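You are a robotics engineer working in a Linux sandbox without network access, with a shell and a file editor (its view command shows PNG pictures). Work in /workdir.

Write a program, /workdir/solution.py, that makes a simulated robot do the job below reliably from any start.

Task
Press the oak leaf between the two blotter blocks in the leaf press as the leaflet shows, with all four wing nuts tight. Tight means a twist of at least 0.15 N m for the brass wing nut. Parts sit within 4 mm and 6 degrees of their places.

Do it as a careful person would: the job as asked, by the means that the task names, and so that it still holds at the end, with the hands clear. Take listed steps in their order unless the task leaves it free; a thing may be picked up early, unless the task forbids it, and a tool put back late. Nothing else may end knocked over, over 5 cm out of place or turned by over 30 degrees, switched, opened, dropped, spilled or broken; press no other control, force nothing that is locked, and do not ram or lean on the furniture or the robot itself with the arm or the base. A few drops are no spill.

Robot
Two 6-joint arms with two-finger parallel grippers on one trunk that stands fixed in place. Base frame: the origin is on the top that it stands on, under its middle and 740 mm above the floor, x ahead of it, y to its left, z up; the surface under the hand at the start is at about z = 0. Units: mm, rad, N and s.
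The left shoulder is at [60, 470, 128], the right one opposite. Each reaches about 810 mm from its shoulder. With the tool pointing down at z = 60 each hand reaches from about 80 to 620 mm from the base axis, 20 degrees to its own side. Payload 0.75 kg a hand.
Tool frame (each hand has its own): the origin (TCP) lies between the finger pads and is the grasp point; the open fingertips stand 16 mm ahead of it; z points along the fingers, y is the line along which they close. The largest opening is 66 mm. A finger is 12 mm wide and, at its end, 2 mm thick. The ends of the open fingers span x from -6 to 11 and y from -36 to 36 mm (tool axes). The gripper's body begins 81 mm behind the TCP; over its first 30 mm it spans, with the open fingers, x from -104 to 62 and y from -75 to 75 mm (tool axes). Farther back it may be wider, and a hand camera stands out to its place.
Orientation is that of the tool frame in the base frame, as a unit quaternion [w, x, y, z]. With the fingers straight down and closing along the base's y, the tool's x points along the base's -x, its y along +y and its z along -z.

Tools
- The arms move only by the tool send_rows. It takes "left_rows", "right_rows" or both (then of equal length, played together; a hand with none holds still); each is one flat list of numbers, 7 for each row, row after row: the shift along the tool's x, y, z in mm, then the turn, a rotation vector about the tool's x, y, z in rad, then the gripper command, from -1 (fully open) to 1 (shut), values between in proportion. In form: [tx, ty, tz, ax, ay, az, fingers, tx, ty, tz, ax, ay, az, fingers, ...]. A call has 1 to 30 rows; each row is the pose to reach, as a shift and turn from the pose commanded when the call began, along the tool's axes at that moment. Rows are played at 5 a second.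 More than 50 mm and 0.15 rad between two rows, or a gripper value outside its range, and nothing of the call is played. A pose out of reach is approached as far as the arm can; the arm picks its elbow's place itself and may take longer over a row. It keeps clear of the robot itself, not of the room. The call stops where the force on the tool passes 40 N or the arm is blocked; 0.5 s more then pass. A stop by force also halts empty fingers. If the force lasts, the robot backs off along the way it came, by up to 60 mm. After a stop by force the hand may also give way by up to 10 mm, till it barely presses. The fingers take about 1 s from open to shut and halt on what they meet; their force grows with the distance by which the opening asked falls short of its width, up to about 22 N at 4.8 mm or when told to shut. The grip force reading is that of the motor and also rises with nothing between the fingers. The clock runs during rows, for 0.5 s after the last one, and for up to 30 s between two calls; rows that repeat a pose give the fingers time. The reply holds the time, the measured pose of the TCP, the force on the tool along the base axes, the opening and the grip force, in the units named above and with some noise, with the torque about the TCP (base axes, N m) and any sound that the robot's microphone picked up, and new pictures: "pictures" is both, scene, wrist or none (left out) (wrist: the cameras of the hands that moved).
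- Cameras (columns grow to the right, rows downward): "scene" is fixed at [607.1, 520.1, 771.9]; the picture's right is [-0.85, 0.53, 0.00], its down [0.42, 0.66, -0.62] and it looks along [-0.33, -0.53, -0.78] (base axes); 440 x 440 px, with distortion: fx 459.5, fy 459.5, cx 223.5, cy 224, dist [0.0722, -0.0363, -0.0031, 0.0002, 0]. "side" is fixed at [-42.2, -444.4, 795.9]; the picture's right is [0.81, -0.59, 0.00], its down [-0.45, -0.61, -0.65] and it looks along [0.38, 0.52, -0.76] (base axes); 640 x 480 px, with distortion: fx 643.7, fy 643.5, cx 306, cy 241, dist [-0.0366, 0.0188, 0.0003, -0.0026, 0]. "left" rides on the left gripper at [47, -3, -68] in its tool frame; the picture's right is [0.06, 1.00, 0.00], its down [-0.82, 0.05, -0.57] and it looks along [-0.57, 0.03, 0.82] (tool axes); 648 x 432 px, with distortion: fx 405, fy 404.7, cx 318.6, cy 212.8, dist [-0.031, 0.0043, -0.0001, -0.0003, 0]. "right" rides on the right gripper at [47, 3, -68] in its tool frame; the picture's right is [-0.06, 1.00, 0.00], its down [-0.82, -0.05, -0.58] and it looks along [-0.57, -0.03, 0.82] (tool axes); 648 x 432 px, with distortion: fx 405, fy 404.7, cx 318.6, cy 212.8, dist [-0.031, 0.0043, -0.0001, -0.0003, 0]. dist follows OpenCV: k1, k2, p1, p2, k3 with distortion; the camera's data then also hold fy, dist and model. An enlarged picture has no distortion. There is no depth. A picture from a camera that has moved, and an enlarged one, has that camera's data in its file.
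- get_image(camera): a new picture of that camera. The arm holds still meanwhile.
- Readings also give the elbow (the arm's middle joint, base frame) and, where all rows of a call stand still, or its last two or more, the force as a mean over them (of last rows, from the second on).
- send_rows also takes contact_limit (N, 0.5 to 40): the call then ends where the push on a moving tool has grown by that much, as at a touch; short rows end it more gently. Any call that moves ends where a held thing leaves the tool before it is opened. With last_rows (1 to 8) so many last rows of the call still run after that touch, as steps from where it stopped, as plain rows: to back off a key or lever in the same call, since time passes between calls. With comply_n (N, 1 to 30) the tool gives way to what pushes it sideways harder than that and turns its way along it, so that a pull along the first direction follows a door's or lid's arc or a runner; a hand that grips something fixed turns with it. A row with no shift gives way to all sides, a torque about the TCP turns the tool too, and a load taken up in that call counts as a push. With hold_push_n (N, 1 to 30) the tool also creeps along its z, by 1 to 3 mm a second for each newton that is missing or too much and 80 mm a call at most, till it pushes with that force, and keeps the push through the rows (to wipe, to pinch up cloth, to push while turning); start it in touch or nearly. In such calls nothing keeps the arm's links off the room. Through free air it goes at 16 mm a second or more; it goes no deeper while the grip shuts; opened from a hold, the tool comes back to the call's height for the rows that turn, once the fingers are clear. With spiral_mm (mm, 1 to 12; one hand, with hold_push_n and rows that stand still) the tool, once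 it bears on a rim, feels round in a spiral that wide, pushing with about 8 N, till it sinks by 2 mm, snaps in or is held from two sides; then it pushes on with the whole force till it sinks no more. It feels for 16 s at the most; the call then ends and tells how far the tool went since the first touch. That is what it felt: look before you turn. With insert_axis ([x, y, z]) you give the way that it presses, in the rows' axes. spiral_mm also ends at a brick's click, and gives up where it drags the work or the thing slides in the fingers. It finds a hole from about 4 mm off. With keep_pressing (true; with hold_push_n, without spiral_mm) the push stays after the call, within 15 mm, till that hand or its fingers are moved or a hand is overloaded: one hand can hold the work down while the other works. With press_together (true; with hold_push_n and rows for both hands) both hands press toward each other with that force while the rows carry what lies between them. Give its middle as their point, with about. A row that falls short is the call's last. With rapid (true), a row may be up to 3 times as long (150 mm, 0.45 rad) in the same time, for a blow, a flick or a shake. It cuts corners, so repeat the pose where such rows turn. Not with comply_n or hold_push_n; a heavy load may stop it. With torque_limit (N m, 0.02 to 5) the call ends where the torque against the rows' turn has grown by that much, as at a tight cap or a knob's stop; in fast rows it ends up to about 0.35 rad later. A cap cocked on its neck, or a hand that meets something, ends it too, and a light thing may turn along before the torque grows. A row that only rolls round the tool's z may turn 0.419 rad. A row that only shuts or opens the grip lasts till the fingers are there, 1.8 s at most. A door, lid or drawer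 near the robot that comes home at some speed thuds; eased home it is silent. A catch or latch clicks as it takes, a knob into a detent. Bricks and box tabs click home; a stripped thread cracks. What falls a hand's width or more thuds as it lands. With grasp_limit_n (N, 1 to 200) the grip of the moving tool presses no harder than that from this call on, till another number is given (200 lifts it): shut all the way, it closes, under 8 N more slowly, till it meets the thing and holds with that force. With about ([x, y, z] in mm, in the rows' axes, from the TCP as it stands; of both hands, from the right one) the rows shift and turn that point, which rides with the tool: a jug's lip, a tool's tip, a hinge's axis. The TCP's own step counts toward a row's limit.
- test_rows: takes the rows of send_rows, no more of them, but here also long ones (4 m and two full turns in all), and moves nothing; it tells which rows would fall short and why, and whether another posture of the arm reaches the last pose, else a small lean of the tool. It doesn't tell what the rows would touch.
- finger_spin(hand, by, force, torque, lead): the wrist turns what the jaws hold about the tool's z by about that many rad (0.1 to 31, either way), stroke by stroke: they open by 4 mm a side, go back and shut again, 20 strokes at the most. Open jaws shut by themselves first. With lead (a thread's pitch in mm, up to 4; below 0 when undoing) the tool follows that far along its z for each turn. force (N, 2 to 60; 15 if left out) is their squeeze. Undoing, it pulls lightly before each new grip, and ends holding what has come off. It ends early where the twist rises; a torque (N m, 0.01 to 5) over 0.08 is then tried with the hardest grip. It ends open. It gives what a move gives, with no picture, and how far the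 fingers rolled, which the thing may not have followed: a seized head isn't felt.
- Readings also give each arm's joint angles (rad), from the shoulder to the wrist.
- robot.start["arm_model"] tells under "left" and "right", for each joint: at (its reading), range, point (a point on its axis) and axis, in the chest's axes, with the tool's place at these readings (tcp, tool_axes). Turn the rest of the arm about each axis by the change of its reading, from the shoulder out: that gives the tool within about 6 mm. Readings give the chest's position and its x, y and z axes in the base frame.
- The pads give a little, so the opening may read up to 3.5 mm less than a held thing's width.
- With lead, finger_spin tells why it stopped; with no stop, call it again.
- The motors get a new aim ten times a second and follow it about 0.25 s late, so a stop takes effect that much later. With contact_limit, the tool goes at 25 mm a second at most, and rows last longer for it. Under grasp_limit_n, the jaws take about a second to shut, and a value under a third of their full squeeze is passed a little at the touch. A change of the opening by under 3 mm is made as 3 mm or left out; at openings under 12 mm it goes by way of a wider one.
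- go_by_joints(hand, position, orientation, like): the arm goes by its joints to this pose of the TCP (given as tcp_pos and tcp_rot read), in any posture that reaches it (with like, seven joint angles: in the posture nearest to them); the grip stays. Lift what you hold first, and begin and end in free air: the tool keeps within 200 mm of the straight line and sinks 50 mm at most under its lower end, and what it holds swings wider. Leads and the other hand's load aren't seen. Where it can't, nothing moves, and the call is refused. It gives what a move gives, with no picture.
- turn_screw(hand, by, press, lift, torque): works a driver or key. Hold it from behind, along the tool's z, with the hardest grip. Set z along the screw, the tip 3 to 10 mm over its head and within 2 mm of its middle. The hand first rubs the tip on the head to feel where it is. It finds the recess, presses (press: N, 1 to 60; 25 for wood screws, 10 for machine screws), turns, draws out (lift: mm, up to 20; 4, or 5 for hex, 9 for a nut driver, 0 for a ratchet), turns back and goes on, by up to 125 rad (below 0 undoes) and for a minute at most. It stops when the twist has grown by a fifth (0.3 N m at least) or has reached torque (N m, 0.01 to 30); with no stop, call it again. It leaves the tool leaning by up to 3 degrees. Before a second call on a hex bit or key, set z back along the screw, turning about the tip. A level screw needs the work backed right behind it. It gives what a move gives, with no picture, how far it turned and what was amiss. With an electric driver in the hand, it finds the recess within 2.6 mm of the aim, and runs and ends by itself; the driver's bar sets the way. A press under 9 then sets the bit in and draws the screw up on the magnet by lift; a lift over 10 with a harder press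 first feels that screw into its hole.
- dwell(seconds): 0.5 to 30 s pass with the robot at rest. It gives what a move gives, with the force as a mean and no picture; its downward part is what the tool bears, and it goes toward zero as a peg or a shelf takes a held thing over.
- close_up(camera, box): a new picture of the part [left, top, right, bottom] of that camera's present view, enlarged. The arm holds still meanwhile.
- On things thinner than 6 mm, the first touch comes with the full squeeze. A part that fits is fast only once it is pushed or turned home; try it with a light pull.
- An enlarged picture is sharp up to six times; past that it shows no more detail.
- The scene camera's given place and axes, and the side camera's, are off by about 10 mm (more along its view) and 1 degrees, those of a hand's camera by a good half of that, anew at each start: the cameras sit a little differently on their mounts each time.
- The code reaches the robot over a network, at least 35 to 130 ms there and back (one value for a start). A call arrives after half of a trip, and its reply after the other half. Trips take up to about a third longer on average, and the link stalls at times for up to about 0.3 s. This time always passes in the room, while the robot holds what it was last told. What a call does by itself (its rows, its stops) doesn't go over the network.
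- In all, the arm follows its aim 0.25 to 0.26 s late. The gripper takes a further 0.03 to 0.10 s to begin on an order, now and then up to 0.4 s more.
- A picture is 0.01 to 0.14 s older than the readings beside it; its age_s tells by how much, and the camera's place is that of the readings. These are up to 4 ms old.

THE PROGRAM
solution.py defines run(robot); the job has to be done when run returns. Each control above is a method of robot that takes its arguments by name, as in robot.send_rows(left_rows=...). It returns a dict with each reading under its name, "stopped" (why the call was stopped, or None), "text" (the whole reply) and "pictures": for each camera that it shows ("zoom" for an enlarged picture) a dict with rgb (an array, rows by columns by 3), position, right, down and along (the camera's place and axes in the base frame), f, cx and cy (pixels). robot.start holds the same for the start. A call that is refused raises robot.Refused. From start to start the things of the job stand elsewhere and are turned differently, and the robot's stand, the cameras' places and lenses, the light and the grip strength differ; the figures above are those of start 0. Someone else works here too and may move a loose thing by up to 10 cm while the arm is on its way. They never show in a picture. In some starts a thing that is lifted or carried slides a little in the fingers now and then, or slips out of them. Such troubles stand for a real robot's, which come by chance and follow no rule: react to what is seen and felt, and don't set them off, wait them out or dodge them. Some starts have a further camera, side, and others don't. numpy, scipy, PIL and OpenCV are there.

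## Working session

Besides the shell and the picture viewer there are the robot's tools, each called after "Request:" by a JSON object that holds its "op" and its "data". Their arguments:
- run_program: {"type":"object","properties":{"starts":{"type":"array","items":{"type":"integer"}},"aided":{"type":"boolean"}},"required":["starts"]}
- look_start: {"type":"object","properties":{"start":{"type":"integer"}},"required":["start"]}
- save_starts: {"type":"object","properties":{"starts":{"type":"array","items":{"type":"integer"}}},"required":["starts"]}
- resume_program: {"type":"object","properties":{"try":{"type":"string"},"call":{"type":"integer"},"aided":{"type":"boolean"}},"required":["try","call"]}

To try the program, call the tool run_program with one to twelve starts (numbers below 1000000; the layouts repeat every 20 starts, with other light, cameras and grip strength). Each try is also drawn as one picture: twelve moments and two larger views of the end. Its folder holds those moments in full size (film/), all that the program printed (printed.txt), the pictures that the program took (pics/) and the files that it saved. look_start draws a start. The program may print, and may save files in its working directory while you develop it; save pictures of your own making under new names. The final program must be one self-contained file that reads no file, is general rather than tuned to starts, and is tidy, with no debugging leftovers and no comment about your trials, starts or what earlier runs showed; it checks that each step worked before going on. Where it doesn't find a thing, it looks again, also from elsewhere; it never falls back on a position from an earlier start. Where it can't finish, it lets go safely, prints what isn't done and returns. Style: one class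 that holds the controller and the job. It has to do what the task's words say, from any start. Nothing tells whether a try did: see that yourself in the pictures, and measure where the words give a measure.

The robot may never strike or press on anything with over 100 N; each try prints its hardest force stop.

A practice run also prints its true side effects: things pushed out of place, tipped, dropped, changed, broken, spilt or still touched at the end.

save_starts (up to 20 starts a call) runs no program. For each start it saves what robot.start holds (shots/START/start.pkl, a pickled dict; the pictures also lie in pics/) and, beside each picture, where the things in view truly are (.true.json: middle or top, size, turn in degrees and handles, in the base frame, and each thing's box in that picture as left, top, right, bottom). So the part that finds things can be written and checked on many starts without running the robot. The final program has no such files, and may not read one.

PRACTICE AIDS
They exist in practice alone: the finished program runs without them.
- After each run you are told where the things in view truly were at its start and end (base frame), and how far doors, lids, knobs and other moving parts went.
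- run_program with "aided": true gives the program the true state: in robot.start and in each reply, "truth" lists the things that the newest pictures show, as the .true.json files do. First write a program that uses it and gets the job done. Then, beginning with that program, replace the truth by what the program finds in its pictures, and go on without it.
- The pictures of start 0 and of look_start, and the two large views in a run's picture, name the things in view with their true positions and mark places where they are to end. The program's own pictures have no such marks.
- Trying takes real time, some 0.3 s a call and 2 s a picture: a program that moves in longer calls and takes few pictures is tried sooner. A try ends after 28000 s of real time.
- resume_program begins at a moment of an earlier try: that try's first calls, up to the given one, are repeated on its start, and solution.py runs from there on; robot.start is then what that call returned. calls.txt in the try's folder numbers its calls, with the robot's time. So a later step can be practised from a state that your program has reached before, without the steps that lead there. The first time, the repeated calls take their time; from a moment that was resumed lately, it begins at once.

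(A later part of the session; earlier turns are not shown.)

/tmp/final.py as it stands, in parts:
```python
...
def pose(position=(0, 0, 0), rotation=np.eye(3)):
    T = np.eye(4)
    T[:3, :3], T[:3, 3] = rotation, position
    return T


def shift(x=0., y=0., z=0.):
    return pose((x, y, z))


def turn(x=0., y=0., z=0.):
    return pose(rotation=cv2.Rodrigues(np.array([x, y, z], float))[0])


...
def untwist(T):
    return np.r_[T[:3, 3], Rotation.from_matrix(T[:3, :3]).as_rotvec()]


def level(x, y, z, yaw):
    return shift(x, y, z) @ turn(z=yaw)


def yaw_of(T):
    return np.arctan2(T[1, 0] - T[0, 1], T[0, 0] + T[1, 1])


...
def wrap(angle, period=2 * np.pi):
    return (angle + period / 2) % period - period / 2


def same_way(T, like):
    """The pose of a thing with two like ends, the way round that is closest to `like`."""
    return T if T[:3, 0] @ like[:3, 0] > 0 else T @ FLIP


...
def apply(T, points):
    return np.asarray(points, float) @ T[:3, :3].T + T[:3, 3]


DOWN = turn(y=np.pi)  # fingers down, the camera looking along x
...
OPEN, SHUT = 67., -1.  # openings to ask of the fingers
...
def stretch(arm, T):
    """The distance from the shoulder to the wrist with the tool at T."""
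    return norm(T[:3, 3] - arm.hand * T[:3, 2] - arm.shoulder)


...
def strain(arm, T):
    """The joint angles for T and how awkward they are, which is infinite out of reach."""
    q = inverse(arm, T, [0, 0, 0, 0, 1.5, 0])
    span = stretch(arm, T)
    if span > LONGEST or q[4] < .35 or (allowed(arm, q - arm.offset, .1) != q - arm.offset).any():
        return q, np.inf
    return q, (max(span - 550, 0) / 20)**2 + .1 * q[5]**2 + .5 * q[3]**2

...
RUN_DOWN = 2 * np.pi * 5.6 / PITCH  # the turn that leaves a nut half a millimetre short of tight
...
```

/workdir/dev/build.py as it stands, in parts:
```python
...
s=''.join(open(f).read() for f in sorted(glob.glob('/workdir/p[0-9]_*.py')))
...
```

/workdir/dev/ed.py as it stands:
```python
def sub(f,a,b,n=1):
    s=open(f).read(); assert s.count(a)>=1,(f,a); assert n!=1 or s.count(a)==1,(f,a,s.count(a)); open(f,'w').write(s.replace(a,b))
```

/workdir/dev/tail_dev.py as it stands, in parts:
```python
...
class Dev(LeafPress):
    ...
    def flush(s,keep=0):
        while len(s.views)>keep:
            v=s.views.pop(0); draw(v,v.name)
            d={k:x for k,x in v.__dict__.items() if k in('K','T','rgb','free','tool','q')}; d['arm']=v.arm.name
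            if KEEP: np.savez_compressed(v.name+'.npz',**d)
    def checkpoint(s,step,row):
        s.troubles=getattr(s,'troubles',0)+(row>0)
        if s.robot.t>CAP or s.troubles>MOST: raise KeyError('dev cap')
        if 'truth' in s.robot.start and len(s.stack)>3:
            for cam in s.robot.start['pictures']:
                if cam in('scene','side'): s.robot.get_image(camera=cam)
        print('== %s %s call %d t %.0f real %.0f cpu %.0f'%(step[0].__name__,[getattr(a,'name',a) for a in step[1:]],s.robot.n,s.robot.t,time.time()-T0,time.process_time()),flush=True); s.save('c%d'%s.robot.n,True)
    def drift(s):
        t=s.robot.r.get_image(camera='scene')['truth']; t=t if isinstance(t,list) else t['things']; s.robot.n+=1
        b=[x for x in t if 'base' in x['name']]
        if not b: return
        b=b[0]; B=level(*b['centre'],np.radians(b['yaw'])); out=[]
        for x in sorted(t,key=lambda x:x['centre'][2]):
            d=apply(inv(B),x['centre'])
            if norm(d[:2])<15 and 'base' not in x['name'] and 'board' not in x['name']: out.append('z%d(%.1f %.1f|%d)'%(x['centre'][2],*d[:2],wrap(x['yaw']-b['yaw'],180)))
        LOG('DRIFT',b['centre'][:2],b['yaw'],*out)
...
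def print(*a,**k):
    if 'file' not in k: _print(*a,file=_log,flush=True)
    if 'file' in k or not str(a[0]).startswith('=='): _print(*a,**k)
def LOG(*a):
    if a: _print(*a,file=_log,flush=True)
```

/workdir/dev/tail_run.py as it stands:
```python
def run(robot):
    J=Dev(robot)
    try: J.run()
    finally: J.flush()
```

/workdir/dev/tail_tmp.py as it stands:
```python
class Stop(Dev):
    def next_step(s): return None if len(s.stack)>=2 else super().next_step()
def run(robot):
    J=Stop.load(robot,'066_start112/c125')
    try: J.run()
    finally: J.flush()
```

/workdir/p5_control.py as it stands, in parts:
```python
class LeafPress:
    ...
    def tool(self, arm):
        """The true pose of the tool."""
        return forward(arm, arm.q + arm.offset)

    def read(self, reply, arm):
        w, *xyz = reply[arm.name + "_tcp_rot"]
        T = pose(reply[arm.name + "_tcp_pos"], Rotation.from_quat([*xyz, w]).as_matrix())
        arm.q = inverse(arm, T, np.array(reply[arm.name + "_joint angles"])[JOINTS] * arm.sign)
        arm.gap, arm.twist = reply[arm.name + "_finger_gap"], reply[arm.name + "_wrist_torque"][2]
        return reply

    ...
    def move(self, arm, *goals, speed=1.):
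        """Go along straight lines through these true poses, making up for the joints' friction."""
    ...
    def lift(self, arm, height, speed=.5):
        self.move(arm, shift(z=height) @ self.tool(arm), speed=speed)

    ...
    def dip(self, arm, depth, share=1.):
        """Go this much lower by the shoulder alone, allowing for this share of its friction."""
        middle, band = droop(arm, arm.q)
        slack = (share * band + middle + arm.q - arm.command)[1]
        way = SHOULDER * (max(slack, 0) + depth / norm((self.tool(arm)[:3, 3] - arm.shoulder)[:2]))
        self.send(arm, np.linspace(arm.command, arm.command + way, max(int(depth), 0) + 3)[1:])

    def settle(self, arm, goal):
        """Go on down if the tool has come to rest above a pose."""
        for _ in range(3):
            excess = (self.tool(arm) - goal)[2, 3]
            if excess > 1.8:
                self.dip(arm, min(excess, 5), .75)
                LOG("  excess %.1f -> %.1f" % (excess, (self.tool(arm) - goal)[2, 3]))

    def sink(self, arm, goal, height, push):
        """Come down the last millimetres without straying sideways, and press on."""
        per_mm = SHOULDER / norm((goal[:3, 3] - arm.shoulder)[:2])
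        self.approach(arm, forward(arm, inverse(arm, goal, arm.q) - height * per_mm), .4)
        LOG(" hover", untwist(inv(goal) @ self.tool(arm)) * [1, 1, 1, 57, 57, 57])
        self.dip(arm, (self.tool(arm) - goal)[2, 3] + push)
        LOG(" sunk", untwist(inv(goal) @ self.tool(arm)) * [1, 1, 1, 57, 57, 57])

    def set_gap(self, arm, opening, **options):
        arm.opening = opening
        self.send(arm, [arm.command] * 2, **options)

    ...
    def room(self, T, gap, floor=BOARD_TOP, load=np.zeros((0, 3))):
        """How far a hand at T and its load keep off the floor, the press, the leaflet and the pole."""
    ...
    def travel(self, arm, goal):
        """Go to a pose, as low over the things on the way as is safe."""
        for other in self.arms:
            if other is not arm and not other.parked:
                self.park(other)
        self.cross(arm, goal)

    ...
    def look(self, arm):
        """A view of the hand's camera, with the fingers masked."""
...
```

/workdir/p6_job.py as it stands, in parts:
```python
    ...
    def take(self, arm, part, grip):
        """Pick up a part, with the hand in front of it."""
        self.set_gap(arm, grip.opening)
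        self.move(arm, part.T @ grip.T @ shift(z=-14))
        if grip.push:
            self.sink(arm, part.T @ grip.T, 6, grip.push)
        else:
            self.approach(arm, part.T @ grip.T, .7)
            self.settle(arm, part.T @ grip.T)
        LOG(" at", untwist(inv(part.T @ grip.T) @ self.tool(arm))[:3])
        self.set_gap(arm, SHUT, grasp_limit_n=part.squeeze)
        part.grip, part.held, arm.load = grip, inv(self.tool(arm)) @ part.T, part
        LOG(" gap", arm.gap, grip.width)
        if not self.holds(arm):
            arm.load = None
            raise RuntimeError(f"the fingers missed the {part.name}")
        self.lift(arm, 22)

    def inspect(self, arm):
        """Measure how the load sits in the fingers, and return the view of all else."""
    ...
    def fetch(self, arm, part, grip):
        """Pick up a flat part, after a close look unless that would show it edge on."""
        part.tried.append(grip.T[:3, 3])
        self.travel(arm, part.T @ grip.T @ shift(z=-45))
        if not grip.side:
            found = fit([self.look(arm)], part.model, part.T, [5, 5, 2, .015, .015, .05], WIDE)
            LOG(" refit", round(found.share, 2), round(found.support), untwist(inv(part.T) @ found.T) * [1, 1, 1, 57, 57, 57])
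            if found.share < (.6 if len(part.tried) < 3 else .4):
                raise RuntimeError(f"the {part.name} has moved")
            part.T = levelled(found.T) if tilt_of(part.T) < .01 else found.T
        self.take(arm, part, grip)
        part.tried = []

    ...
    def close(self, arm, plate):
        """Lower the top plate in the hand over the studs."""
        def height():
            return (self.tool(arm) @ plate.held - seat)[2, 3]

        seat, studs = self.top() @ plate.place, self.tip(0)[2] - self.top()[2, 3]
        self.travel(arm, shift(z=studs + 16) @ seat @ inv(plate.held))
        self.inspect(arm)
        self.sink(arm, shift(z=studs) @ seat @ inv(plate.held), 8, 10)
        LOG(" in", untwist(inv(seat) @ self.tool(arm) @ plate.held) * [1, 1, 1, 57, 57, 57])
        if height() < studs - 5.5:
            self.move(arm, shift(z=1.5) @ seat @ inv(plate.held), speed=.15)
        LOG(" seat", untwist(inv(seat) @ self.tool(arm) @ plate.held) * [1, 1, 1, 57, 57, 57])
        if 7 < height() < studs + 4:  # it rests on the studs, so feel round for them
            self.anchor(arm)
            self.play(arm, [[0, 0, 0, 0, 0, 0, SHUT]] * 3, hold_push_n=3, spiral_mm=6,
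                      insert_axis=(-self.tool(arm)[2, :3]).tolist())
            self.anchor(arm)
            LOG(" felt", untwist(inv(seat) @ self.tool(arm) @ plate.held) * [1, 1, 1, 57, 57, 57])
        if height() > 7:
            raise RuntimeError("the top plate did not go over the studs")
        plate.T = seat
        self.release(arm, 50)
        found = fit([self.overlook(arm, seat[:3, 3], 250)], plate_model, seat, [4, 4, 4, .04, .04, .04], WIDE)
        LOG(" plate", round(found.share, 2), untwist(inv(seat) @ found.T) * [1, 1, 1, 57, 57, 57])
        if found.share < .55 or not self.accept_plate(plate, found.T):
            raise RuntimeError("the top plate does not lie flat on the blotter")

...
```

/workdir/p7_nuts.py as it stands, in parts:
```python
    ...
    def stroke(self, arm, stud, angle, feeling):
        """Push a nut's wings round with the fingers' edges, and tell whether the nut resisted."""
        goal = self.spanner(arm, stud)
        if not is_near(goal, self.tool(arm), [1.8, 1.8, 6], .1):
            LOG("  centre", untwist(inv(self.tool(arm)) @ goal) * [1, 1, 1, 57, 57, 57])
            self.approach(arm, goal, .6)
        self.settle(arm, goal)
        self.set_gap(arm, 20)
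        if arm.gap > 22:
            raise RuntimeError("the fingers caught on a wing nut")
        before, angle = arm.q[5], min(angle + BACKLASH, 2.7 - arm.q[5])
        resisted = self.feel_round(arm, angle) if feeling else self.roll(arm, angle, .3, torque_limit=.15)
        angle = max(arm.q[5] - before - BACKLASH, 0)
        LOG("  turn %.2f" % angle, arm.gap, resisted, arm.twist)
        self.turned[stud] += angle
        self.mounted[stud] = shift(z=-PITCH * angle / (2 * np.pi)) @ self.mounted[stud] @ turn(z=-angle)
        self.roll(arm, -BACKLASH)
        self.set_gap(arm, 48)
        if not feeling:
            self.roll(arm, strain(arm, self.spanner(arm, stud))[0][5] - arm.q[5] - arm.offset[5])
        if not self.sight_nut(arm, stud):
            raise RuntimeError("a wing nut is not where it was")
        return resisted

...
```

```bash
cd /workdir && cat dev/creep.py dev/creep2.py; for d in runs/072_*; do echo $d; grep -E "^ (in|seat|felt|plate) " $d/log.txt; done; grep -E "^ (in|seat|felt|plate) " runs/066_start140/log.txt
```

```text
import sys,json,re,numpy as np
def series(run):
    out=[]
    for l in open('/workdir/runs/%s/truth.txt'%run):
        n,t,k,th=json.loads(l); b=[x for x in th if x[0]=='base']
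        if not b: continue
        b=b[0]; a=np.radians(b[4]); R=np.array([[np.cos(a),np.sin(a)],[-np.sin(a),np.cos(a)]])
        if R[0,0]<0: R=-R
        row=np.full(8,np.nan)
        for x in th:
            p=np.array(x[1:3])
            if x[0]=='leaf': p=p+5.1*np.array([np.cos(np.radians(x[4])),np.sin(np.radians(x[4]))])
            d=R@(p-b[1:3])
            if np.hypot(*d)<15 and x[0]!='base' and 31<x[3]<75:
                i={'block':0 if x[3]<39 else 2,'leaf':1,'plate':3}[x[0]]; row[2*i:2*i+2]=d
        out.append([n,t,*b[1:3],b[4],*row])
    return np.array(out)
if __name__=='__main__':
  import warnings; warnings.simplefilter('ignore')
  for run in sys.argv[1:]:
    S=series(run); print(run,len(S))
    steps=re.findall(r'== (\w+) (\[.*?\]) call (\d+)',open('/workdir/runs/%s/log.txt'%run).read())
    for (name,arg,a),b in zip(steps,[int(s[2]) for s in steps[1:]]+[1e9]):
        m=(S[:,0]>int(a))&(S[:,0]<=b)
        if m.any(): print('%-10s%-5s%5s n%3d base %5.1f %5.1f %4.0f'%(name,arg[:5],a,np.isfinite(S[m,9]).sum(),*S[m][-1,2:5]),' | %4.1f %4.1f'*4%tuple(np.nanmean(S[m,5:],0)))
from creep import *
import warnings; warnings.simplefilter('ignore')
for run in sys.argv[1:]:
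    S=series(run); L=open('/workdir/runs/%s/log.txt'%run).read()
    steps=[(a,int(c)) for a,b,c in re.findall(r'== (\w+) (\[.*?\]) call (\d+)',L)]
    c0=[c for a,c in steps if a=='find_nuts'][0]; c1=[c for a,c in steps if a=='tighten'][0]; c2=S[-1,0]
    cp=[c for a,c in steps if a=='add_part'][-1]
    edges=[cp-3,cp+8,c0+3,(c0+c1)/2,c1+3,(c1+c2)/2,c2+1]; out=''
    for a,b in zip(edges,edges[1:]):
        m=(S[:,0]>a)&(S[:,0]<=b); v=np.nanmean(S[m,5:11],0)
        out+=' |'+' '.join('   .    ' if np.isnan(v[i]) else '%4.1f,%4.1f'%tuple(v[i:i+2]) for i in (2,4))
    print(run[-3:],out)
runs/072_start144
 in [-0.02 -1.51  8.22 -1.04  0.72  0.16]
 seat [-0.08  0.27  1.05 -0.17  0.29 -0.16]
 plate 0.73 [ 1.    0.72  2.38  0.69 -0.07 -0.28]
runs/072_start148
 in [ 0.69 -0.67 12.96 -0.48 -0.21 -0.03]
 seat [-1.13 -0.3   1.26 -0.21  0.13  0.01]
 plate 0.73 [-0.24  0.41  2.03 -0.87 -0.09 -0.11]
runs/072_start152
 in [-0.03  0.22 12.32 -0.78  0.68  0.13]
 seat [ 0.2  -0.24  1.9  -0.23 -0.01 -0.04]
 plate 0.76 [ 1.11 -0.47  1.34  0.48 -0.17  0.13]
runs/072_start154
 in [ 1.12  2.03 22.82 -0.16 -0.3  -0.1 ]
 seat [ 1.12  2.03 22.82 -0.16 -0.3  -0.1 ]
 felt [0.16 1.67 0.81 0.06 0.92 0.09]
 plate 0.71 [ 1.    2.05  1.83 -0.32  0.54  0.11]
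runs/072_start155
 in [-1.2  -0.65 20.65  0.13  0.19  0.07]
 seat [-1.2  -0.65 20.65  0.13  0.19  0.07]
 felt [-1.42 -1.8  -0.16 -1.31  0.43  0.2 ]
 plate 0.72 [-1.16 -2.34  1.14 -0.   -0.3   0.36]
runs/072_start156
 in [-0.56  0.76 13.59  0.92 -0.34  0.03]
 seat [-0.83  0.57  2.08  0.12 -0.03  0.14]
 plate 0.73 [-1.4  -1.14  1.71  0.1  -0.88 -0.1 ]
runs/072_start157
 in [-1.12 -1.84  2.93 -3.    1.56  0.19]
 seat [ 1.01  0.44  0.31 -0.54  0.32  0.36]
 plate 0.79 [ 1.66  1.26  1.82 -1.07  0.24 -0.19]
runs/072_start160
 in [-0.67 -1.21 12.46 -1.17  0.35  0.15]
 seat [-0.85  0.31  1.23 -0.03  0.19 -0.06]
 plate 0.73 [ 0.85  0.7   1.88 -0.1  -0.37 -0.38]
runs/072_start164
 in [-1.07 -0.65 10.38 -1.04  1.06 -0.07]
 seat [-0.54  0.79  0.94 -0.05  0.25 -0.01]
 plate 0.7 [ 0.62  1.06  1.76  0.39 -0.18  0.12]
runs/072_start174
 in [-0.89  3.53 23.48  0.89  0.56  0.62]
 seat [-0.89  3.53 23.48  0.89  0.56  0.62]
 felt [ 0.25 -0.87 -0.05  0.72  0.24  0.47]
 plate 0.77 [ 1.39 -0.48  1.8   0.64  0.09 -0.11]
runs/072_start177
 in [-0.47 -0.46 11.61 -0.98  0.69 -0.22]
 seat [-0.95 -0.22  0.91 -0.22  0.41  0.14]
 plate 0.74 [ 1.3   0.44  1.95 -0.48  0.13 -0.22]
runs/072_start180
 in [-1.3  -0.94  9.13 -1.59  0.79 -0.03]
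 seat [-0.77  0.76  1.23 -0.25  0.15  0.1 ]
 plate 0.74 [ 0.48  0.67  1.6  -0.79 -0.26  0.08]
 in [-0.94 -0.68  9.39 -1.22  1.17  0.15]
 seat [ 0.2   0.32  1.6  -0.36  0.09  0.16]
 plate 0.75 [ 1.33 -0.24  1.3   0.89 -0.12  0.18]
```

```bash
cd /workdir && cat p2_vision.py; ls runs/072_start160 | grep -v '^v' | tr '\n' ' '
```

```text
# --------------------------------------------------------------------------------- vision
# A model maps the camera's place, in the part's frame, to groups of edge samples. A sample is a
# point and its tangent. A group also says what its edges look like: a "step" towards the inside,
# "any" step or a dark "line", in which mix of brightness, redness and yellowness, and how strong.

WIDE = (24, 16, 10, 6, 4, 3, 3)  # how many pixels far edges are sought in each round of a fit


def make_view(picture):
    """A picture without distortion, as brightness, redness and yellowness."""
    K = np.array([[picture["f"], 0, picture["cx"]],
                  [0, picture.get("fy", picture["f"]), picture["cy"]], [0, 0, 1]])
    rgb = picture["rgb"]
    if "dist" in picture:
        maps = cv2.initUndistortRectifyMap(K, np.array(picture["dist"], float), None, K,
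                                           rgb.shape[1::-1], cv2.CV_32FC1)
        rgb = cv2.remap(rgb, *maps, cv2.INTER_CUBIC, borderMode=cv2.BORDER_REPLICATE)
    axes = np.transpose([picture["right"], picture["down"], picture["along"]])
    log = np.log(cv2.GaussianBlur(rgb.astype(np.float32), (0, 0), .7) + 10)
    return SimpleNamespace(
        K=K, T=pose(picture["position"], Rotation.from_matrix(axes).as_matrix()), rgb=rgb,
        tones=np.dstack([log.mean(2), log[..., 0] - log[..., 1], log[..., 1] - log[..., 2]]),
        free=np.ones(rgb.shape[:2], np.uint8))


def project(view, points):
    seen = apply(inv(view.T), points)
    return seen[..., :2] / np.maximum(seen[..., 2:], 1) * np.diag(view.K)[:2] + view.K[:2, 2]


def on_plane(view, pixel, z):
    """Where the ray of this pixel comes down to the height z."""
    ray = view.T[:3, :3] @ inv(view.K) @ [*pixel, 1]
    return view.T[:3, 3] + ray * (z - view.T[2, 3]) / ray[2]


def sample(image, pixels):
    return cv2.remap(image, pixels.astype(np.float32), None, cv2.INTER_LINEAR,
                     borderMode=cv2.BORDER_REPLICATE)


def visible(view, pixels):
    return cv2.remap(view.free, pixels.astype(np.float32), None, cv2.INTER_NEAREST) > 0


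def hide(view, *bodies):
    """The view without what the convex hulls of these sets of points cover."""
    view = copy(view)
    view.free = view.free.copy()
    for points in bodies:
        hull = cv2.convexHull(project(view, points).clip(-5000, 5000).round().astype(np.int32))
        cv2.fillConvexPoly(view.free, hull, 0)
        cv2.polylines(view.free, [hull], True, 0, 7)
    return view


def along(corners, step, closed=True):
    """Edge samples along a polygon."""
    corners = np.asarray(corners, float)
    corners = np.vstack([corners, corners[:1]]) if closed else corners
    sides = np.diff(corners, axis=0)
    lengths = norm(sides, axis=1) + 1e-9
    ends = np.cumsum(lengths)
    count = max(1, round(ends[-1] / step))
    s = (np.arange(count) + .5) * ends[-1] / count
    k = np.searchsorted(ends, s)
    tangents = sides[k] / lengths[k, None]
    return np.hstack([corners[k + 1] - (ends[k] - s)[:, None] * tangents, tangents])


def rectangle(a, b, z=0.):
    return np.array([[a, b, z], [-a, b, z], [-a, -b, z], [a, -b, z]], float)


def circle(radius, z, centre=(0, 0), count=20):
    angles = np.arange(count) * 2 * np.pi / count
    return np.c_[centre[0] + radius * np.cos(angles), centre[1] + radius * np.sin(angles),
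                 np.full(count, z)]


def silhouette(solids, eye, step):
    """Edge samples around a union of convex solids, each given by its corners."""
    ahead = np.vstack(solids).mean(0) - eye
    ahead /= norm(ahead)
    right = np.cross(ahead, np.eye(3)[np.argmin(abs(ahead))])
    axes = np.array([right, np.cross(ahead, right), ahead * norm(right)]).T

    def flatten(points):
        seen = (points - eye) @ axes
        return 1000 * seen[:, :2] / seen[:, 2:]

    rims = [solid[cv2.convexHull(flatten(solid).astype(np.float32), clockwise=True,
                                 returnPoints=False)[:, 0]] for solid in solids]
    edges = []
    for rim in rims:
        samples = along(rim, step)
        for other in rims:
            if other is not rim:
                corners = flatten(other)
                sides = np.roll(corners, -1, 0) - corners
                d = flatten(samples[:, :3])[:, None] - corners
                outside = (sides[:, 0] * d[..., 1] - sides[:, 1] * d[..., 0]) / norm(sides, axis=1)
                samples = samples[outside.max(1) > 1]
        edges.append(samples)
    return np.vstack(edges)


def find_edges(view, T, model, reach):
    """Rows of a model point, the pixel where its edge shows, the edge's normal and a weight."""
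    found = []
    steps = np.arange(-reach - 3, reach + 4.)
    for samples, kind, mix, strength in model(apply(inv(T), view.T[:3, 3])):
        if not len(samples):
            continue
        pixels = project(view, apply(T, samples[:, :3]))
        tangents = project(view, apply(T, samples[:, :3] + .1 * samples[:, 3:])) - pixels
        tangents /= norm(tangents, axis=1, keepdims=True) + 1e-12
        normals = tangents[:, ::-1] * [1, -1]
        grid = pixels[:, None] + steps[:, None] * normals[:, None]
        tones = sum(sample(view.tones, grid + k * tangents[:, None]) for k in (-1, 0, 1)) / 3
        bias, tones = .75 * (tones[:, 4:-2, 0] - tones[:, 2:-4, 0]) * (kind != "line"), tones * mix
        if kind == "line":
            score = ((tones[:, 6:] + tones[:, :-6]) / 2 - tones[:, 3:-3]).sum(2)
        else:
            rise = tones[:, 4:-2] - tones[:, 2:-4]
            score = rise.sum(2) if kind == "step" else norm(rise, axis=2)
        free = visible(view, grid)
        free = free[:, 1:-5] & free[:, 5:-1]
        peak = (score[:, 1:-1] >= score[:, 2:]) & (score[:, 1:-1] >= score[:, :-2]) & free[:, 1:-1]
        rating = np.where(peak, score[:, 1:-1], 0) * np.exp(-.5 * (steps[4:-4] / reach)**2)
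        i, j = np.arange(len(samples)), 1 + rating.argmax(1)
        before, height, after = score[i, j - 1], score[i, j], score[i, j + 1]
        bend = np.minimum(before - 2 * height + after, -1e-9)
        offset = steps[3 + j] + bias[i, j] + np.clip((before - after) / 2 / bend, -.5, .5)
        weight = np.clip(height / strength - .3, 0, 1) * peak[i, j - 1]
        rows = np.c_[samples[:, :3], pixels + offset[:, None] * normals, normals, weight]
        found.append(rows[free[:, reach]])
    return np.vstack(found)


def fit(views, model, guess, spread, reaches=(16, 10, 6, 4, 3, 3), begin=None):
    """Fit a model's edges to the views. `spread` is how unsure the guess is, along its axes."""
    T, prior = guess if begin is None else begin, 1 / np.square(spread)
    for reach in reaches:
        edges = [find_edges(view, T, model, reach) for view in views]

        def misses(T):
            return np.concatenate([((project(view, apply(T, rows[:, :3])) - rows[:, 3:5])
                                    * rows[:, 5:7]).sum(1) for view, rows in zip(views, edges)])

        strength = np.concatenate([rows[:, 7] for rows in edges])
        miss, step, away = misses(T), np.zeros(6), untwist(inv(guess) @ T)
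        J = np.transpose([(misses(T @ twist(d)) - miss) / d.sum()
                          for d in np.diag([1e-2] * 3 + [1e-4] * 3)])
        for scale in np.maximum(reach / np.array([1.5, 3, 5, 5]), .6):
            weight = strength / (1 + ((miss + J @ step) / scale)**2)**2 / scale**2
            information = (J.T * weight) @ J
            step = -np.linalg.solve(information + np.diag(prior), J.T @ (weight * miss) + prior * away)
        T = T @ twist(step)
    support = strength[abs(misses(T)) < 1.3].sum()
    return SimpleNamespace(T=T, support=support, share=support / max(len(miss), 1),
                           information=information)


def best(fits):
    return max(fits, key=lambda found: found.support, default=None)


def from_above(view, z, xs, ys):
    """The view's tones on a level grid at the height z, and where they are usable."""
    X, Y = np.meshgrid(xs, ys)
    points = np.dstack([X, Y, np.full_like(X, z)])
    pixels = project(view, points)
    free = cv2.erode(visible(view, pixels).astype(np.uint8), np.ones((5, 5))) > 0
    free &= norm(points[..., :2] - view.T[:2, 3], axis=2) < 2.2 * (view.T[2, 3] - z)
    pixel_size = norm(points.mean((0, 1)) - view.T[:3, 3]) / view.K[0, 0]
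    tones = cv2.GaussianBlur(view.tones, (0, 0), max(.4 * (xs[1] - xs[0]) / pixel_size, .3))
    return cv2.GaussianBlur(sample(tones, pixels), (0, 0), .7), free


def edge_maps(tones, free, kind, mix, strength, slack):
    """How well an edge shows within `slack` cells of every cell, for 24 directions."""
    dy, dx = np.gradient(tones * np.float32(mix), axis=(0, 1))
    maps = []
    for angle in np.arange(24, dtype=np.float32) * np.float32(np.pi / 12):
        c, s = np.cos(angle), np.sin(angle)
        rise, cross = c * dx + s * dy, c * dy - s * dx
        if kind == "line":
            gy, gx = np.gradient(rise.sum(2))
            score = 6 * (c * gx + s * gy) - 4 * abs(c * gy - s * gx)
        elif kind == "step":
            score = 2 * (rise.sum(2) - abs(cross.sum(2)))
        else:
            score = 2 * (norm(rise, axis=2) - norm(cross, axis=2))
        score = cv2.dilate(np.clip(score / strength, 0, 1) * free, np.ones((2 * slack + 1,) * 2))
        maps.append(cv2.GaussianBlur(np.where(free, score, .3).astype(np.float32), (0, 0), slack))
    return np.array(maps)


def vote(maps, samples, cell, margin):
    """How well level edge samples show when they are shifted to each cell within the margin."""
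    places = (samples[:, :2] / cell).round().astype(int).clip(-margin, margin) + margin
    bins = (np.arctan2(samples[:, 3], -samples[:, 4]) * 12 / np.pi).round().astype(int) % 24
    rows, columns = np.array(maps.shape[1:]) - 2 * margin
    return sum(maps[k, j:j + rows, i:i + columns] for (i, j), k in zip(places, bins))


def candidates(view, model, point, count, period=np.pi, reach=330):
    """The level poses within reach of a point, at its height, at which a flat model shows best."""
    steps, margin = np.arange(-reach, reach, 1.5), 45
    tones, free = from_above(view, point[2], point[0] + steps, point[1] + steps)
    if not free.any():
        return []
    xs, ys = point[0] + steps[free.any(0)], point[1] + steps[free.any(1)]
    crop, yaws, votes = np.ix_(free.any(1), free.any(0)), np.arange(0, period, np.pi / 36), 0
    for samples, *look in model(np.array([0, 0, 1e4])):
        samples = samples[abs(samples[:, 2]) < 10].reshape(-1, 3)
        if len(samples):
            maps = np.pad(edge_maps(tones[crop], free[crop], *look, 2)[:, ::2, ::2],
                          [(0, 0), (margin, margin), (margin, margin)], constant_values=.3)
            votes += np.array([vote(maps, apply(turn(z=yaw), samples).reshape(-1, 6), 3, margin)
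                               for yaw in yaws])
    poses = []
    for _ in range(count):
        k, j, i = np.unravel_index(votes.argmax(), votes.shape)
        poses.append(level(xs[2 * i], ys[2 * j], point[2], yaws[k]))
        votes[abs(wrap(yaws - yaws[k], period)) < .3, max(j - 6, 0):j + 7, max(i - 6, 0):i + 7] = 0
    return poses


def slanted_candidates(view, model, point, period):
    """Likely poses of a flat model that may lean on something near a point."""
    poses, seen = [], copy(view)
    for slope, heading in [(0, 0), *product((.35, .7), np.arange(8) * np.pi / 4)]:
        plane = shift(*point) @ turn(slope * np.cos(heading), slope * np.sin(heading))
        seen.T = inv(plane) @ view.T
        poses += [plane @ T for T in candidates(seen, model, np.zeros(3), 2, period, 140)]
    return poses


def spots(view, z):
    """The places at the height z where something small and coloured shows, the clearest first."""
    xs, ys = np.arange(40, 580, 1.5), np.arange(-480, 500, 1.5)
    tones, free = from_above(view, z, xs, ys)
    dy, dx = np.gradient(tones * np.float32([.3, .5, 1]), axis=(0, 1))
    weight = free / ((dx**2 + dy**2).sum(2) + .05**2)
    xx, yy, xy = (cv2.GaussianBlur((a * b).sum(2) * weight, (0, 0), 6)
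                  for a, b in ((dx, dx), (dy, dy), (dx, dy)))
    score = xx + yy - np.hypot(xx - yy, 2 * xy)
    j, i = np.nonzero((score == cv2.dilate(score, np.ones((21, 21)))) & (score > .08))
    return [np.array([xs[i[k]], ys[j[k]], z]) for k in np.argsort(-score[j, i])]


def solid_candidates(view, model, point, poses, reach, count):
    """Those of the poses, moved sideways by up to `reach`, at which a small model shows best."""
    cell, margin = .6, 60
    steps = cell * np.arange(-round(reach / cell) - margin, round(reach / cell) + margin + 1)
    eye = view.T[:3, 3]
    tones, free = from_above(view, point[2], point[0] + steps, point[1] + steps)
    maps, rated = edge_maps(tones, free, *model(eye)[0][1:], 1), []
    for T in poses:
        samples = model(apply(inv(T), eye))[0][0]
        rays = apply(T, [samples[:, :3], samples[:, :3] + samples[:, 3:]]) - eye
        here, ahead = eye - point + rays * (point[2] - eye[2]) / rays[..., 2:]
        votes = vote(maps, np.c_[here, ahead - here], cell, margin) / len(samples)
        j, i = np.unravel_index(votes.argmax(), votes.shape)
        rated.append((votes.max(), shift(steps[margin + i], steps[margin + j]) @ T))
    return sorted(rated, key=lambda pair: -pair[0])[:count]


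def whitener(found, floor):
    """The matrix that scales the error of a fitted pose to standard deviations."""
    covariance = 9 * inv(found.information + 1e-4 * np.eye(6)) + np.diag(np.square(floor))
    return inv(np.linalg.cholesky(covariance))
c0.pkl c1005.pkl c1042.pkl c1087.pkl c1113.pkl c1151.pkl c1179.pkl c121.pkl c1219.pkl c1241.pkl c1269.pkl c1299.pkl c1327.pkl c1350.pkl c1374.pkl c1414.pkl c1438.pkl c145.pkl c1461.pkl c1490.pkl c177.pkl c181.pkl c219.pkl c311.pkl c33.pkl c341.pkl c416.pkl c446.pkl c47.pkl c535.pkl c558.pkl c589.pkl c64.pkl c672.pkl c711.pkl c752.pkl c791.pkl c838.pkl c879.pkl c911.pkl c958.pkl c97.pkl calls.txt film film.png log.txt pics printed.txt solution.py texts.txt truth.txt 
```

```bash
cd /workdir && for d in runs/072_*; do echo -n "${d: -3}: "; grep -h "  excess" $d/log.txt | sed 's/  excess //; s/ -> />/' | tr '\n' ' '; echo; done; python3 - <<'E'
import re,glob,numpy as np
v=[]
for f in glob.glob('/workdir/runs/06[346]_*/log.txt')+glob.glob('/workdir/runs/072_*/log.txt'):
    for m in re.finditer(r' check (\S+) \[(.*?)\]',open(f).read()):
        v.append([float(m[1])]+[float(x) for x in m[2].split()])
v=np.array(v); r=np.hypot(v[:,1],v[:,2]); print(len(v),np.percentile(r,[25,50,75,90,95,99]).round(2),(r>1.9).mean(),(r>1.5).mean())
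E
```

```text
144: 2.2>0.6 2.1>-1.9 2.4>-3.6 2.1>-1.6 2.8>1.3 4.8>0.4 
148: 2.7>-0.9 2.0>-0.1 2.7>-3.0 2.4>-0.2 2.3>-1.4 4.0>-3.8 6.4>-4.2 2.1>-1.7 3.9>-3.2 2.1>1.1 2.8>1.3 
152: 2.0>1.1 4.6>4.4 4.4>4.3 4.3>4.2 3.5>-2.3 2.3>1.2 2.2>0.5 2.6>0.9 1.9>1.5 2.5>-4.1 2.0>2.0 2.0>-0.6 
154: 2.3>0.8 1.9>1.2 3.1>1.7 2.6>2.5 2.5>1.9 1.9>1.8 2.5>-0.1 1.9>1.7 
155: 2.7>2.1 2.1>-2.7 2.2>-2.3 3.0>-1.8 2.9>1.1 3.9>-0.8 2.2>0.5 2.1>-0.6 1.9>0.4 2.6>-1.6 3.7>-0.6 5.8>-1.8 
156: 2.4>-1.5 3.1>2.3 2.3>-1.5 1.8>0.1 2.2>0.5 2.1>-1.1 
157: 5.3>-4.9 2.0>-8.8 5.9>-7.9 3.3>-7.1 3.7>-4.6 3.8>-5.0 3.9>-2.1 2.3>-2.1 2.3>-1.0 2.2>-1.5 3.5>-6.6 2.1>-6.9 3.2>-4.2 1.9>0.7 4.5>-1.9 5.3>-4.6 3.3>2.0 2.0>-1.8 
160: 2.0>-2.8 2.1>1.5 2.0>1.7 2.0>-2.4 2.8>0.0 2.4>-1.9 
164: 2.5>1.3 1.8>1.3 2.7>0.0 3.8>2.6 2.6>-0.3 2.2>2.0 2.0>-1.8 2.2>1.3 2.5>-0.1 2.2>0.6 2.5>-1.1 
174: 2.0>2.1 2.1>-1.0 5.5>2.9 2.9>-1.2 1.9>-0.9 2.7>2.1 2.1>-1.2 2.1>0.4 2.1>-0.1 1.8>-1.6 1.9>1.0 2.1>-4.9 2.3>-3.4 
177: 1.8>-2.2 2.2>1.5 2.2>2.2 2.2>-1.9 2.6>2.2 2.2>0.0 3.1>1.4 2.5>0.5 1.9>1.4 
180: 2.7>1.3 3.0>1.7 1.9>1.8 1.9>1.8 2.0>1.0 3.7>-0.1 1.8>1.8 1.8>-0.6 
160 [0.39 0.6  0.88 1.28 1.54 4.22] 0.0375 0.05625
```

```bash
cd /workdir && mkdir -p bak/072 && cp p*_*.py bak/072/ && cat dev/ed.py && python3 - <<'E'
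import sys; sys.path.insert(0,'dev')
from ed import sub
sub('p6_job.py',"if found.share < (.6 if len(part.tried) < 3 else .4):","if found.share < (.5 if len(part.tried) < 2 else .38):")
sub('p6_job.py','''        self.travel(arm, shift(z=studs + 16) @ seat @ inv(plate.held))
        self.inspect(arm)
        self.sink(arm, shift(z=studs) @ seat @ inv(plate.held), 8, 10)
        LOG(" in", untwist(inv(seat) @ self.tool(arm) @ plate.held) * [1, 1, 1, 57, 57, 57])
        if height() < studs - 5.5:
            self.move(arm, shift(z=1.5) @ seat @ inv(plate.held), speed=.15)
        LOG(" seat", untwist(inv(seat) @ self.tool(arm) @ plate.held) * [1, 1, 1, 57, 57, 57])
        if 7 < height() < studs + 4:  # it rests on the studs, so feel round for them
''','''        for _ in range(3):
            self.travel(arm, shift(z=studs + 16) @ seat @ inv(plate.held))
            self.inspect(arm)
            self.sink(arm, shift(z=studs) @ seat @ inv(plate.held), 8, 9)
            LOG(" in", untwist(inv(seat) @ self.tool(arm) @ plate.held) * [1, 1, 1, 57, 57, 57])
            if height() < studs - 4.5:
                break
        if 8 < height() < studs - 4.5:  # stop short of the blotter, which the held plate would drag
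            self.move(arm, shift(z=4.5) @ seat @ inv(plate.held), speed=.15)
        LOG(" seat", untwist(inv(seat) @ self.tool(arm) @ plate.held) * [1, 1, 1, 57, 57, 57])
        if 10 < height() < studs + 4:  # it rests on the studs, so feel round for them
''')
sub('p6_job.py','''        if height() > 7:
''','''        if height() > 10:
''')
sub('p5_control.py','''    def settle(self, arm, goal):
        """Go on down if the tool has come to rest above a pose."""
        for _ in range(3):
            excess = (self.tool(arm) - goal)[2, 3]
            if excess > 1.8:
                self.dip(arm, min(excess, 5), .75)
''','''    def settle(self, arm, goal, tolerance):
        """Go on down if the tool has come to rest above a pose."""
        for share in (.5, .75, 1):
            excess = (self.tool(arm) - goal)[2, 3]
            if excess > tolerance:
                self.dip(arm, min(excess - 1, 4), share)
''')
sub('p6_job.py','self.settle(arm, part.T @ grip.T)','self.settle(arm, part.T @ grip.T, 1.8)')
sub('p7_nuts.py','self.settle(arm, goal)','self.settle(arm, goal, 2.6)')
sub('dev/tail_dev.py','''    def drift(s):''','''    def peek(s,stay=False):
        plans=[]; c=s.base[:3,3]+[0,0,10]
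        for arm in s.arms:
            for yaw in np.arange(0,2*np.pi,np.pi/12):
                for pitch in np.radians([25,32,40]):
                    for dist in (200,240,290):
                        T=level(*c,yaw)@DOWN@turn(y=pitch); T=T@shift(*-apply(arm.camera,[0,0,dist]))
                        if stretch(arm,T)<580 and strain(arm,T)[1]<np.inf and s.room(T,66,65)>10:
                            plans.append((strain(arm,T)[1]*.3-6*pitch+2*abs(np.cos(yaw-yaw_of(s.base)))+dist/200+.5*arm.parked,arm,T))
        if not plans: return LOG('no peek')
        _,arm,T=min(plans,key=lambda p:p[0]); s.travel(arm,T); s.set_gap(arm,OPEN); s.look(arm)
        t=s.robot.last.get('truth')
        if t is not None:
            t=t if isinstance(t,list) else t['things']; b=[x for x in t if 'base' in x['name']]
            if b:
                b=b[0]; B=same_way(level(*b['centre'],np.radians(b['yaw'])),np.eye(4)); out=[]
                for x in sorted(t,key=lambda x:x['centre'][2]):
                    k=x['name'].split()[-1]; p=np.array(x['centre'],float)
                    if k=='leaf': p[:2]+=5.1*np.array([np.cos(np.radians(x['yaw'])),np.sin(np.radians(x['yaw']))])
                    d=apply(inv(B),p)
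                    if norm(d[:2])<15 and k in('block','leaf','plate'): out.append('%s(%.1f %.1f|%d)'%(k[0],*d[:2],wrap(x['yaw']-b['yaw'],180)))
                LOG('PEEK',s.robot.n,*out)
        if not stay: s.lift(arm,max(170-T[2,3],5),1)
    def drift(s):''')
sub('dev/tail_dev.py','''        if 'truth' in s.robot.start and len(s.stack)>3:
            for cam in s.robot.start['pictures']:
                if cam in('scene','side'): s.robot.get_image(camera=cam)
''','''        key=(len(s.stack),sum(t>=RUN_DOWN-3 for t in s.turned))
        if 'truth' in s.robot.start and len(s.stack)>2 and key!=getattr(s,'peeked',None) and not row: s.peeked=key; LOG('KEY',key); s.peek()
''')
open('dev/tail_tmp.py','w').write('''class Stop(Dev):
    def next_step(s): return None if len(s.stack)>=4 else super().next_step()
def run(robot):
    J=Stop(robot)
    try: J.run(); J.peek(True)
    finally: J.flush()
''')
open('dev/tail_run.py','w').write('''def run(robot):
    J=Dev(robot)
    try: J.run(); J.peek(True)
    finally: J.flush()
''')
E
python3 dev/build.py dev/tail_dev.py dev/tail_tmp.py
```

```text
def sub(f,a,b,n=1):
    s=open(f).read(); assert s.count(a)>=1,(f,a); assert n!=1 or s.count(a)==1,(f,a,s.count(a)); open(f,'w').write(s.replace(a,b))
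1956 lines
```

Request:
{"op": "run_program", "data": {"starts": [154,155,174,157,140], "aided": true}}

```text
start 154: the program ran to its end; ended at 456 s after 214 calls; force stops 0; side effects: none; picture: runs/073_start154/film.png
truly, at the start (base frame, mm): leaf press base middle [295.0, 74.0, 40.0], turned 14.0 degrees; blotter block middle [263.0, 282.0, 26.0], turned -90.0 degrees; blotter block middle [443.0, 282.0, 26.0], turned -90.0 degrees; orange oak leaf middle [353.0, 287.0, 22.0], turned -90.0 degrees; press top plate middle [284.0, -193.0, 43.0], turned -90.0 degrees; brass wing nut middle [388.0, -153.0, 20.0], turned -90.0 degrees; brass wing nut middle [458.0, -153.0, 20.0], turned -90.0 degrees; brass wing nut middle [381.0, -222.0, 16.0], turned -79.0 degrees; brass wing nut middle [444.0, -220.0, 16.0], turned -172.0 degrees; press parts board middle [358.0, 47.0, 11.0], turned -90.0 degrees; leaf press leaflet middle [623.0, 29.0, 133.0], turned -91.0 degrees
truly, at the end (base frame, mm): leaf press base middle [295.0, 74.0, 40.0], turned 14.0 degrees; blotter block middle [294.0, 74.0, 33.0], turned 14.0 degrees; blotter block middle [295.0, 74.0, 44.0], turned 14.0 degrees; orange oak leaf middle [291.0, 73.0, 39.0], turned 14.0 degrees; press top plate middle [295.0, 74.0, 72.0], turned -166.0 degrees; brass wing nut middle [388.0, -153.0, 20.0], turned -90.0 degrees; brass wing nut middle [458.0, -153.0, 20.0], turned -90.0 degrees; brass wing nut middle [381.0, -222.0, 16.0], turned -79.0 degrees; brass wing nut middle [444.0, -220.0, 16.0], turned -172.0 degrees; press parts board middle [358.0, 47.0, 11.0], turned -90.0 degrees; striped runner middle [391.0, 529.0, 15.0], its own corners [[391.0, 505.0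, 1.0], [244.0, 578.0, 25.0], [261.0, 447.0, 1.0], [548.0, 497.0, 1.0]], 25% lying open; leaf press leaflet middle [623.0, 29.0, 133.0], turned -91.0 degrees
Not done: 4 wing nuts are not tight

start 155: the program ran to its end; ended at 376 s after 206 calls; force stops 0; side effects: none; picture: runs/073_start155/film.png
truly, at the start (base frame, mm): leaf press base middle [347.0, 24.0, 40.0], turned -11.0 degrees; blotter block middle [261.0, 298.0, 26.0], turned -90.0 degrees; blotter block middle [441.0, 296.0, 26.0], turned -90.0 degrees; orange oak leaf middle [352.0, 302.0, 22.0], turned -90.0 degrees; press top plate middle [278.0, -177.0, 43.0], turned -90.0 degrees; brass wing nut middle [366.0, -133.0, 16.0], turned -11.0 degrees; brass wing nut middle [454.0, -139.0, 20.0], turned -90.0 degrees; brass wing nut middle [383.0, -218.0, 20.0], turned -90.0 degrees; brass wing nut middle [453.0, -219.0, 20.0], turned -90.0 degrees; press parts board middle [355.0, 62.0, 11.0], turned -90.0 degrees; leaf press leaflet middle [620.0, 100.0, 133.0], turned -89.0 degrees
truly, at the end (base frame, mm): leaf press base middle [320.0, 23.0, 40.0], turned -11.0 degrees; blotter block middle [319.0, 24.0, 33.0], turned -11.0 degrees; blotter block middle [320.0, 23.0, 44.0], turned -11.0 degrees; orange oak leaf middle [316.0, 24.0, 39.0], turned -12.0 degrees; press top plate middle [320.0, 24.0, 72.0], turned -11.0 degrees; brass wing nut middle [366.0, -133.0, 16.0], turned -11.0 degrees; brass wing nut middle [454.0, -139.0, 20.0], turned -90.0 degrees; brass wing nut middle [383.0, -218.0, 20.0], turned -90.0 degrees; brass wing nut middle [453.0, -219.0, 20.0], turned -90.0 degrees; press parts board middle [355.0, 62.0, 11.0], turned -90.0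 degrees; leaf press leaflet middle [620.0, 100.0, 133.0], turned -89.0 degrees
Not done: 4 wing nuts are not tight

start 174: the program ran to its end; ended at 385 s after 197 calls; force stops 0; side effects: none; picture: runs/073_start174/film.png
truly, at the start (base frame, mm): leaf press base middle [295.0, 74.0, 40.0], turned 14.0 degrees; blotter block middle [263.0, 282.0, 26.0], turned -90.0 degrees; blotter block middle [443.0, 282.0, 26.0], turned -90.0 degrees; orange oak leaf middle [353.0, 287.0, 22.0], turned -90.0 degrees; press top plate middle [284.0, -193.0, 43.0], turned -90.0 degrees; brass wing nut middle [389.0, -153.0, 20.0], turned -90.0 degrees; brass wing nut middle [459.0, -153.0, 20.0], turned -90.0 degrees; brass wing nut middle [381.0, -222.0, 16.0], turned -79.0 degrees; brass wing nut middle [444.0, -219.0, 16.0], turned -172.0 degrees; press parts board middle [358.0, 47.0, 11.0], turned -90.0 degrees; leaf press leaflet middle [623.0, 29.0, 133.0], turned -91.0 degrees
truly, at the end (base frame, mm): leaf press base middle [295.0, 74.0, 40.0], turned 14.0 degrees; blotter block middle [295.0, 74.0, 33.0], turned 14.0 degrees; blotter block middle [294.0, 74.0, 44.0], turned 14.0 degrees; orange oak leaf middle [290.0, 73.0, 39.0], turned 14.0 degrees; press top plate middle [295.0, 73.0, 72.0], turned -166.0 degrees; brass wing nut middle [389.0, -153.0, 20.0], turned -90.0 degrees; brass wing nut middle [459.0, -153.0, 20.0], turned -90.0 degrees; brass wing nut middle [382.0, -222.0, 16.0], turned -79.0 degrees; brass wing nut middle [444.0, -219.0, 16.0], turned -172.0 degrees; press parts board middle [358.0, 47.0, 11.0], turned -90.0 degrees; striped runner middle [391.0, 530.0, 15.0], its own corners [[391.0, 505.0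, 1.0], [244.0, 578.0, 25.0], [261.0, 447.0, 1.0], [548.0, 498.0, 1.0]], 25% lying open; leaf press leaflet middle [623.0, 29.0, 133.0], turned -91.0 degrees
Not done: 4 wing nuts are not tight

start 157: the program ran to its end; ended at 660 s after 328 calls; force stops 0; side effects: none; picture: runs/073_start157/film.png
truly, at the start (base frame, mm): leaf press base middle [320.0, 14.0, 40.0], turned -176.0 degrees; blotter block middle [257.0, 270.0, 26.0], turned -90.0 degrees; blotter block middle [437.0, 270.0, 26.0], turned -90.0 degrees; orange oak leaf middle [347.0, 275.0, 22.0], turned -90.0 degrees; press top plate middle [279.0, -205.0, 43.0], turned -90.0 degrees; brass wing nut middle [384.0, -165.0, 20.0], turned -90.0 degrees; brass wing nut middle [454.0, -165.0, 20.0], turned -90.0 degrees; brass wing nut middle [385.0, -245.0, 20.0], turned -90.0 degrees; brass wing nut middle [455.0, -245.0, 20.0], turned -90.0 degrees; press parts board middle [353.0, 35.0, 11.0], turned -90.0 degrees; leaf press leaflet middle [612.0, 10.0, 133.0], turned -89.0 degrees
truly, at the end (base frame, mm): leaf press base middle [309.0, 0.0, 40.0], turned -173.0 degrees; blotter block middle [308.0, 0.0, 33.0], turned 7.0 degrees; blotter block middle [307.0, 1.0, 44.0], turned 7.0 degrees; orange oak leaf middle [304.0, -1.0, 39.0], turned 8.0 degrees; press top plate middle [308.0, 0.0, 72.0], turned -172.0 degrees; brass wing nut middle [384.0, -165.0, 20.0], turned -90.0 degrees; brass wing nut middle [454.0, -165.0, 20.0], turned -90.0 degrees; brass wing nut middle [384.0, -245.0, 20.0], turned -90.0 degrees; brass wing nut middle [454.0, -245.0, 20.0], turned -90.0 degrees; press parts board middle [353.0, 35.0, 11.0], turned -90.0 degrees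; striped runner middle [391.0, 529.0, 15.0], its own corners [[391.0, 505.0, 1.0], [244.0, 578.0, 25.0], [261.0, 447.0, 1.0], [548.0, 497.0, 1.0]], 25% lying open; leaf press leaflet middle [612.0, 10.0, 133.0], turned -89.0 degrees
Trying again: the right arm was stopped: stopped in row 3 (right hand): the held thing left the tool; the commanded pose is now the measured one
Trying again: the right arm was stopped: stopped in row 21 (right hand): the held thing left the tool; the commanded pose is now the measured one
Not done: 4 wing nuts are not tight

start 140: the program ran to its end; ended at 376 s after 213 calls; force stops 0; side effects: none; picture: runs/073_start140/film.png
truly, at the start (base frame, mm): leaf press base middle [333.0, 8.0, 40.0], turned 13.0 degrees; blotter block middle [268.0, 281.0, 26.0], turned -91.0 degrees; blotter block middle [448.0, 279.0, 26.0], turned -91.0 degrees; orange oak leaf middle [358.0, 285.0, 22.0], turned -91.0 degrees; press top plate middle [283.0, -194.0, 43.0], turned -91.0 degrees; brass wing nut middle [388.0, -155.0, 20.0], turned -91.0 degrees; brass wing nut middle [458.0, -156.0, 20.0], turned -91.0 degrees; brass wing nut middle [387.0, -235.0, 20.0], turned -91.0 degrees; brass wing nut middle [457.0, -236.0, 20.0], turned -91.0 degrees; press parts board middle [360.0, 45.0, 11.0], turned -91.0 degrees; leaf press leaflet middle [618.0, 46.0, 133.0], turned -90.0 degrees
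truly, at the end (base frame, mm): leaf press base middle [305.0, -19.0, 40.0], turned 4.0 degrees; blotter block middle [304.0, -19.0, 33.0], turned 4.0 degrees; blotter block middle [304.0, -20.0, 44.0], turned 4.0 degrees; orange oak leaf middle [309.0, -19.0, 39.0], turned -176.0 degrees; press top plate middle [306.0, -20.0, 72.0], turned -176.0 degrees; brass wing nut middle [388.0, -155.0, 20.0], turned -91.0 degrees; brass wing nut middle [458.0, -156.0, 20.0], turned -91.0 degrees; brass wing nut middle [387.0, -235.0, 20.0], turned -91.0 degrees; brass wing nut middle [457.0, -236.0, 20.0], turned -91.0 degrees; press parts board middle [360.0, 45.0, 11.0], turned -91.0 degrees; striped runner middle [391.0, 530.0, 15.0], its own corners [[391.0, 505.0, 1.0], [244.0, 578.0, 25.0], [261.0, 447.0, 1.0], [548.0, 498.0, 1.0]], 25% lying open; leaf press leaflet middle [618.0, 46.0, 133.0], turned -90.0 degrees
Not done: 4 wing nuts are not tight
```

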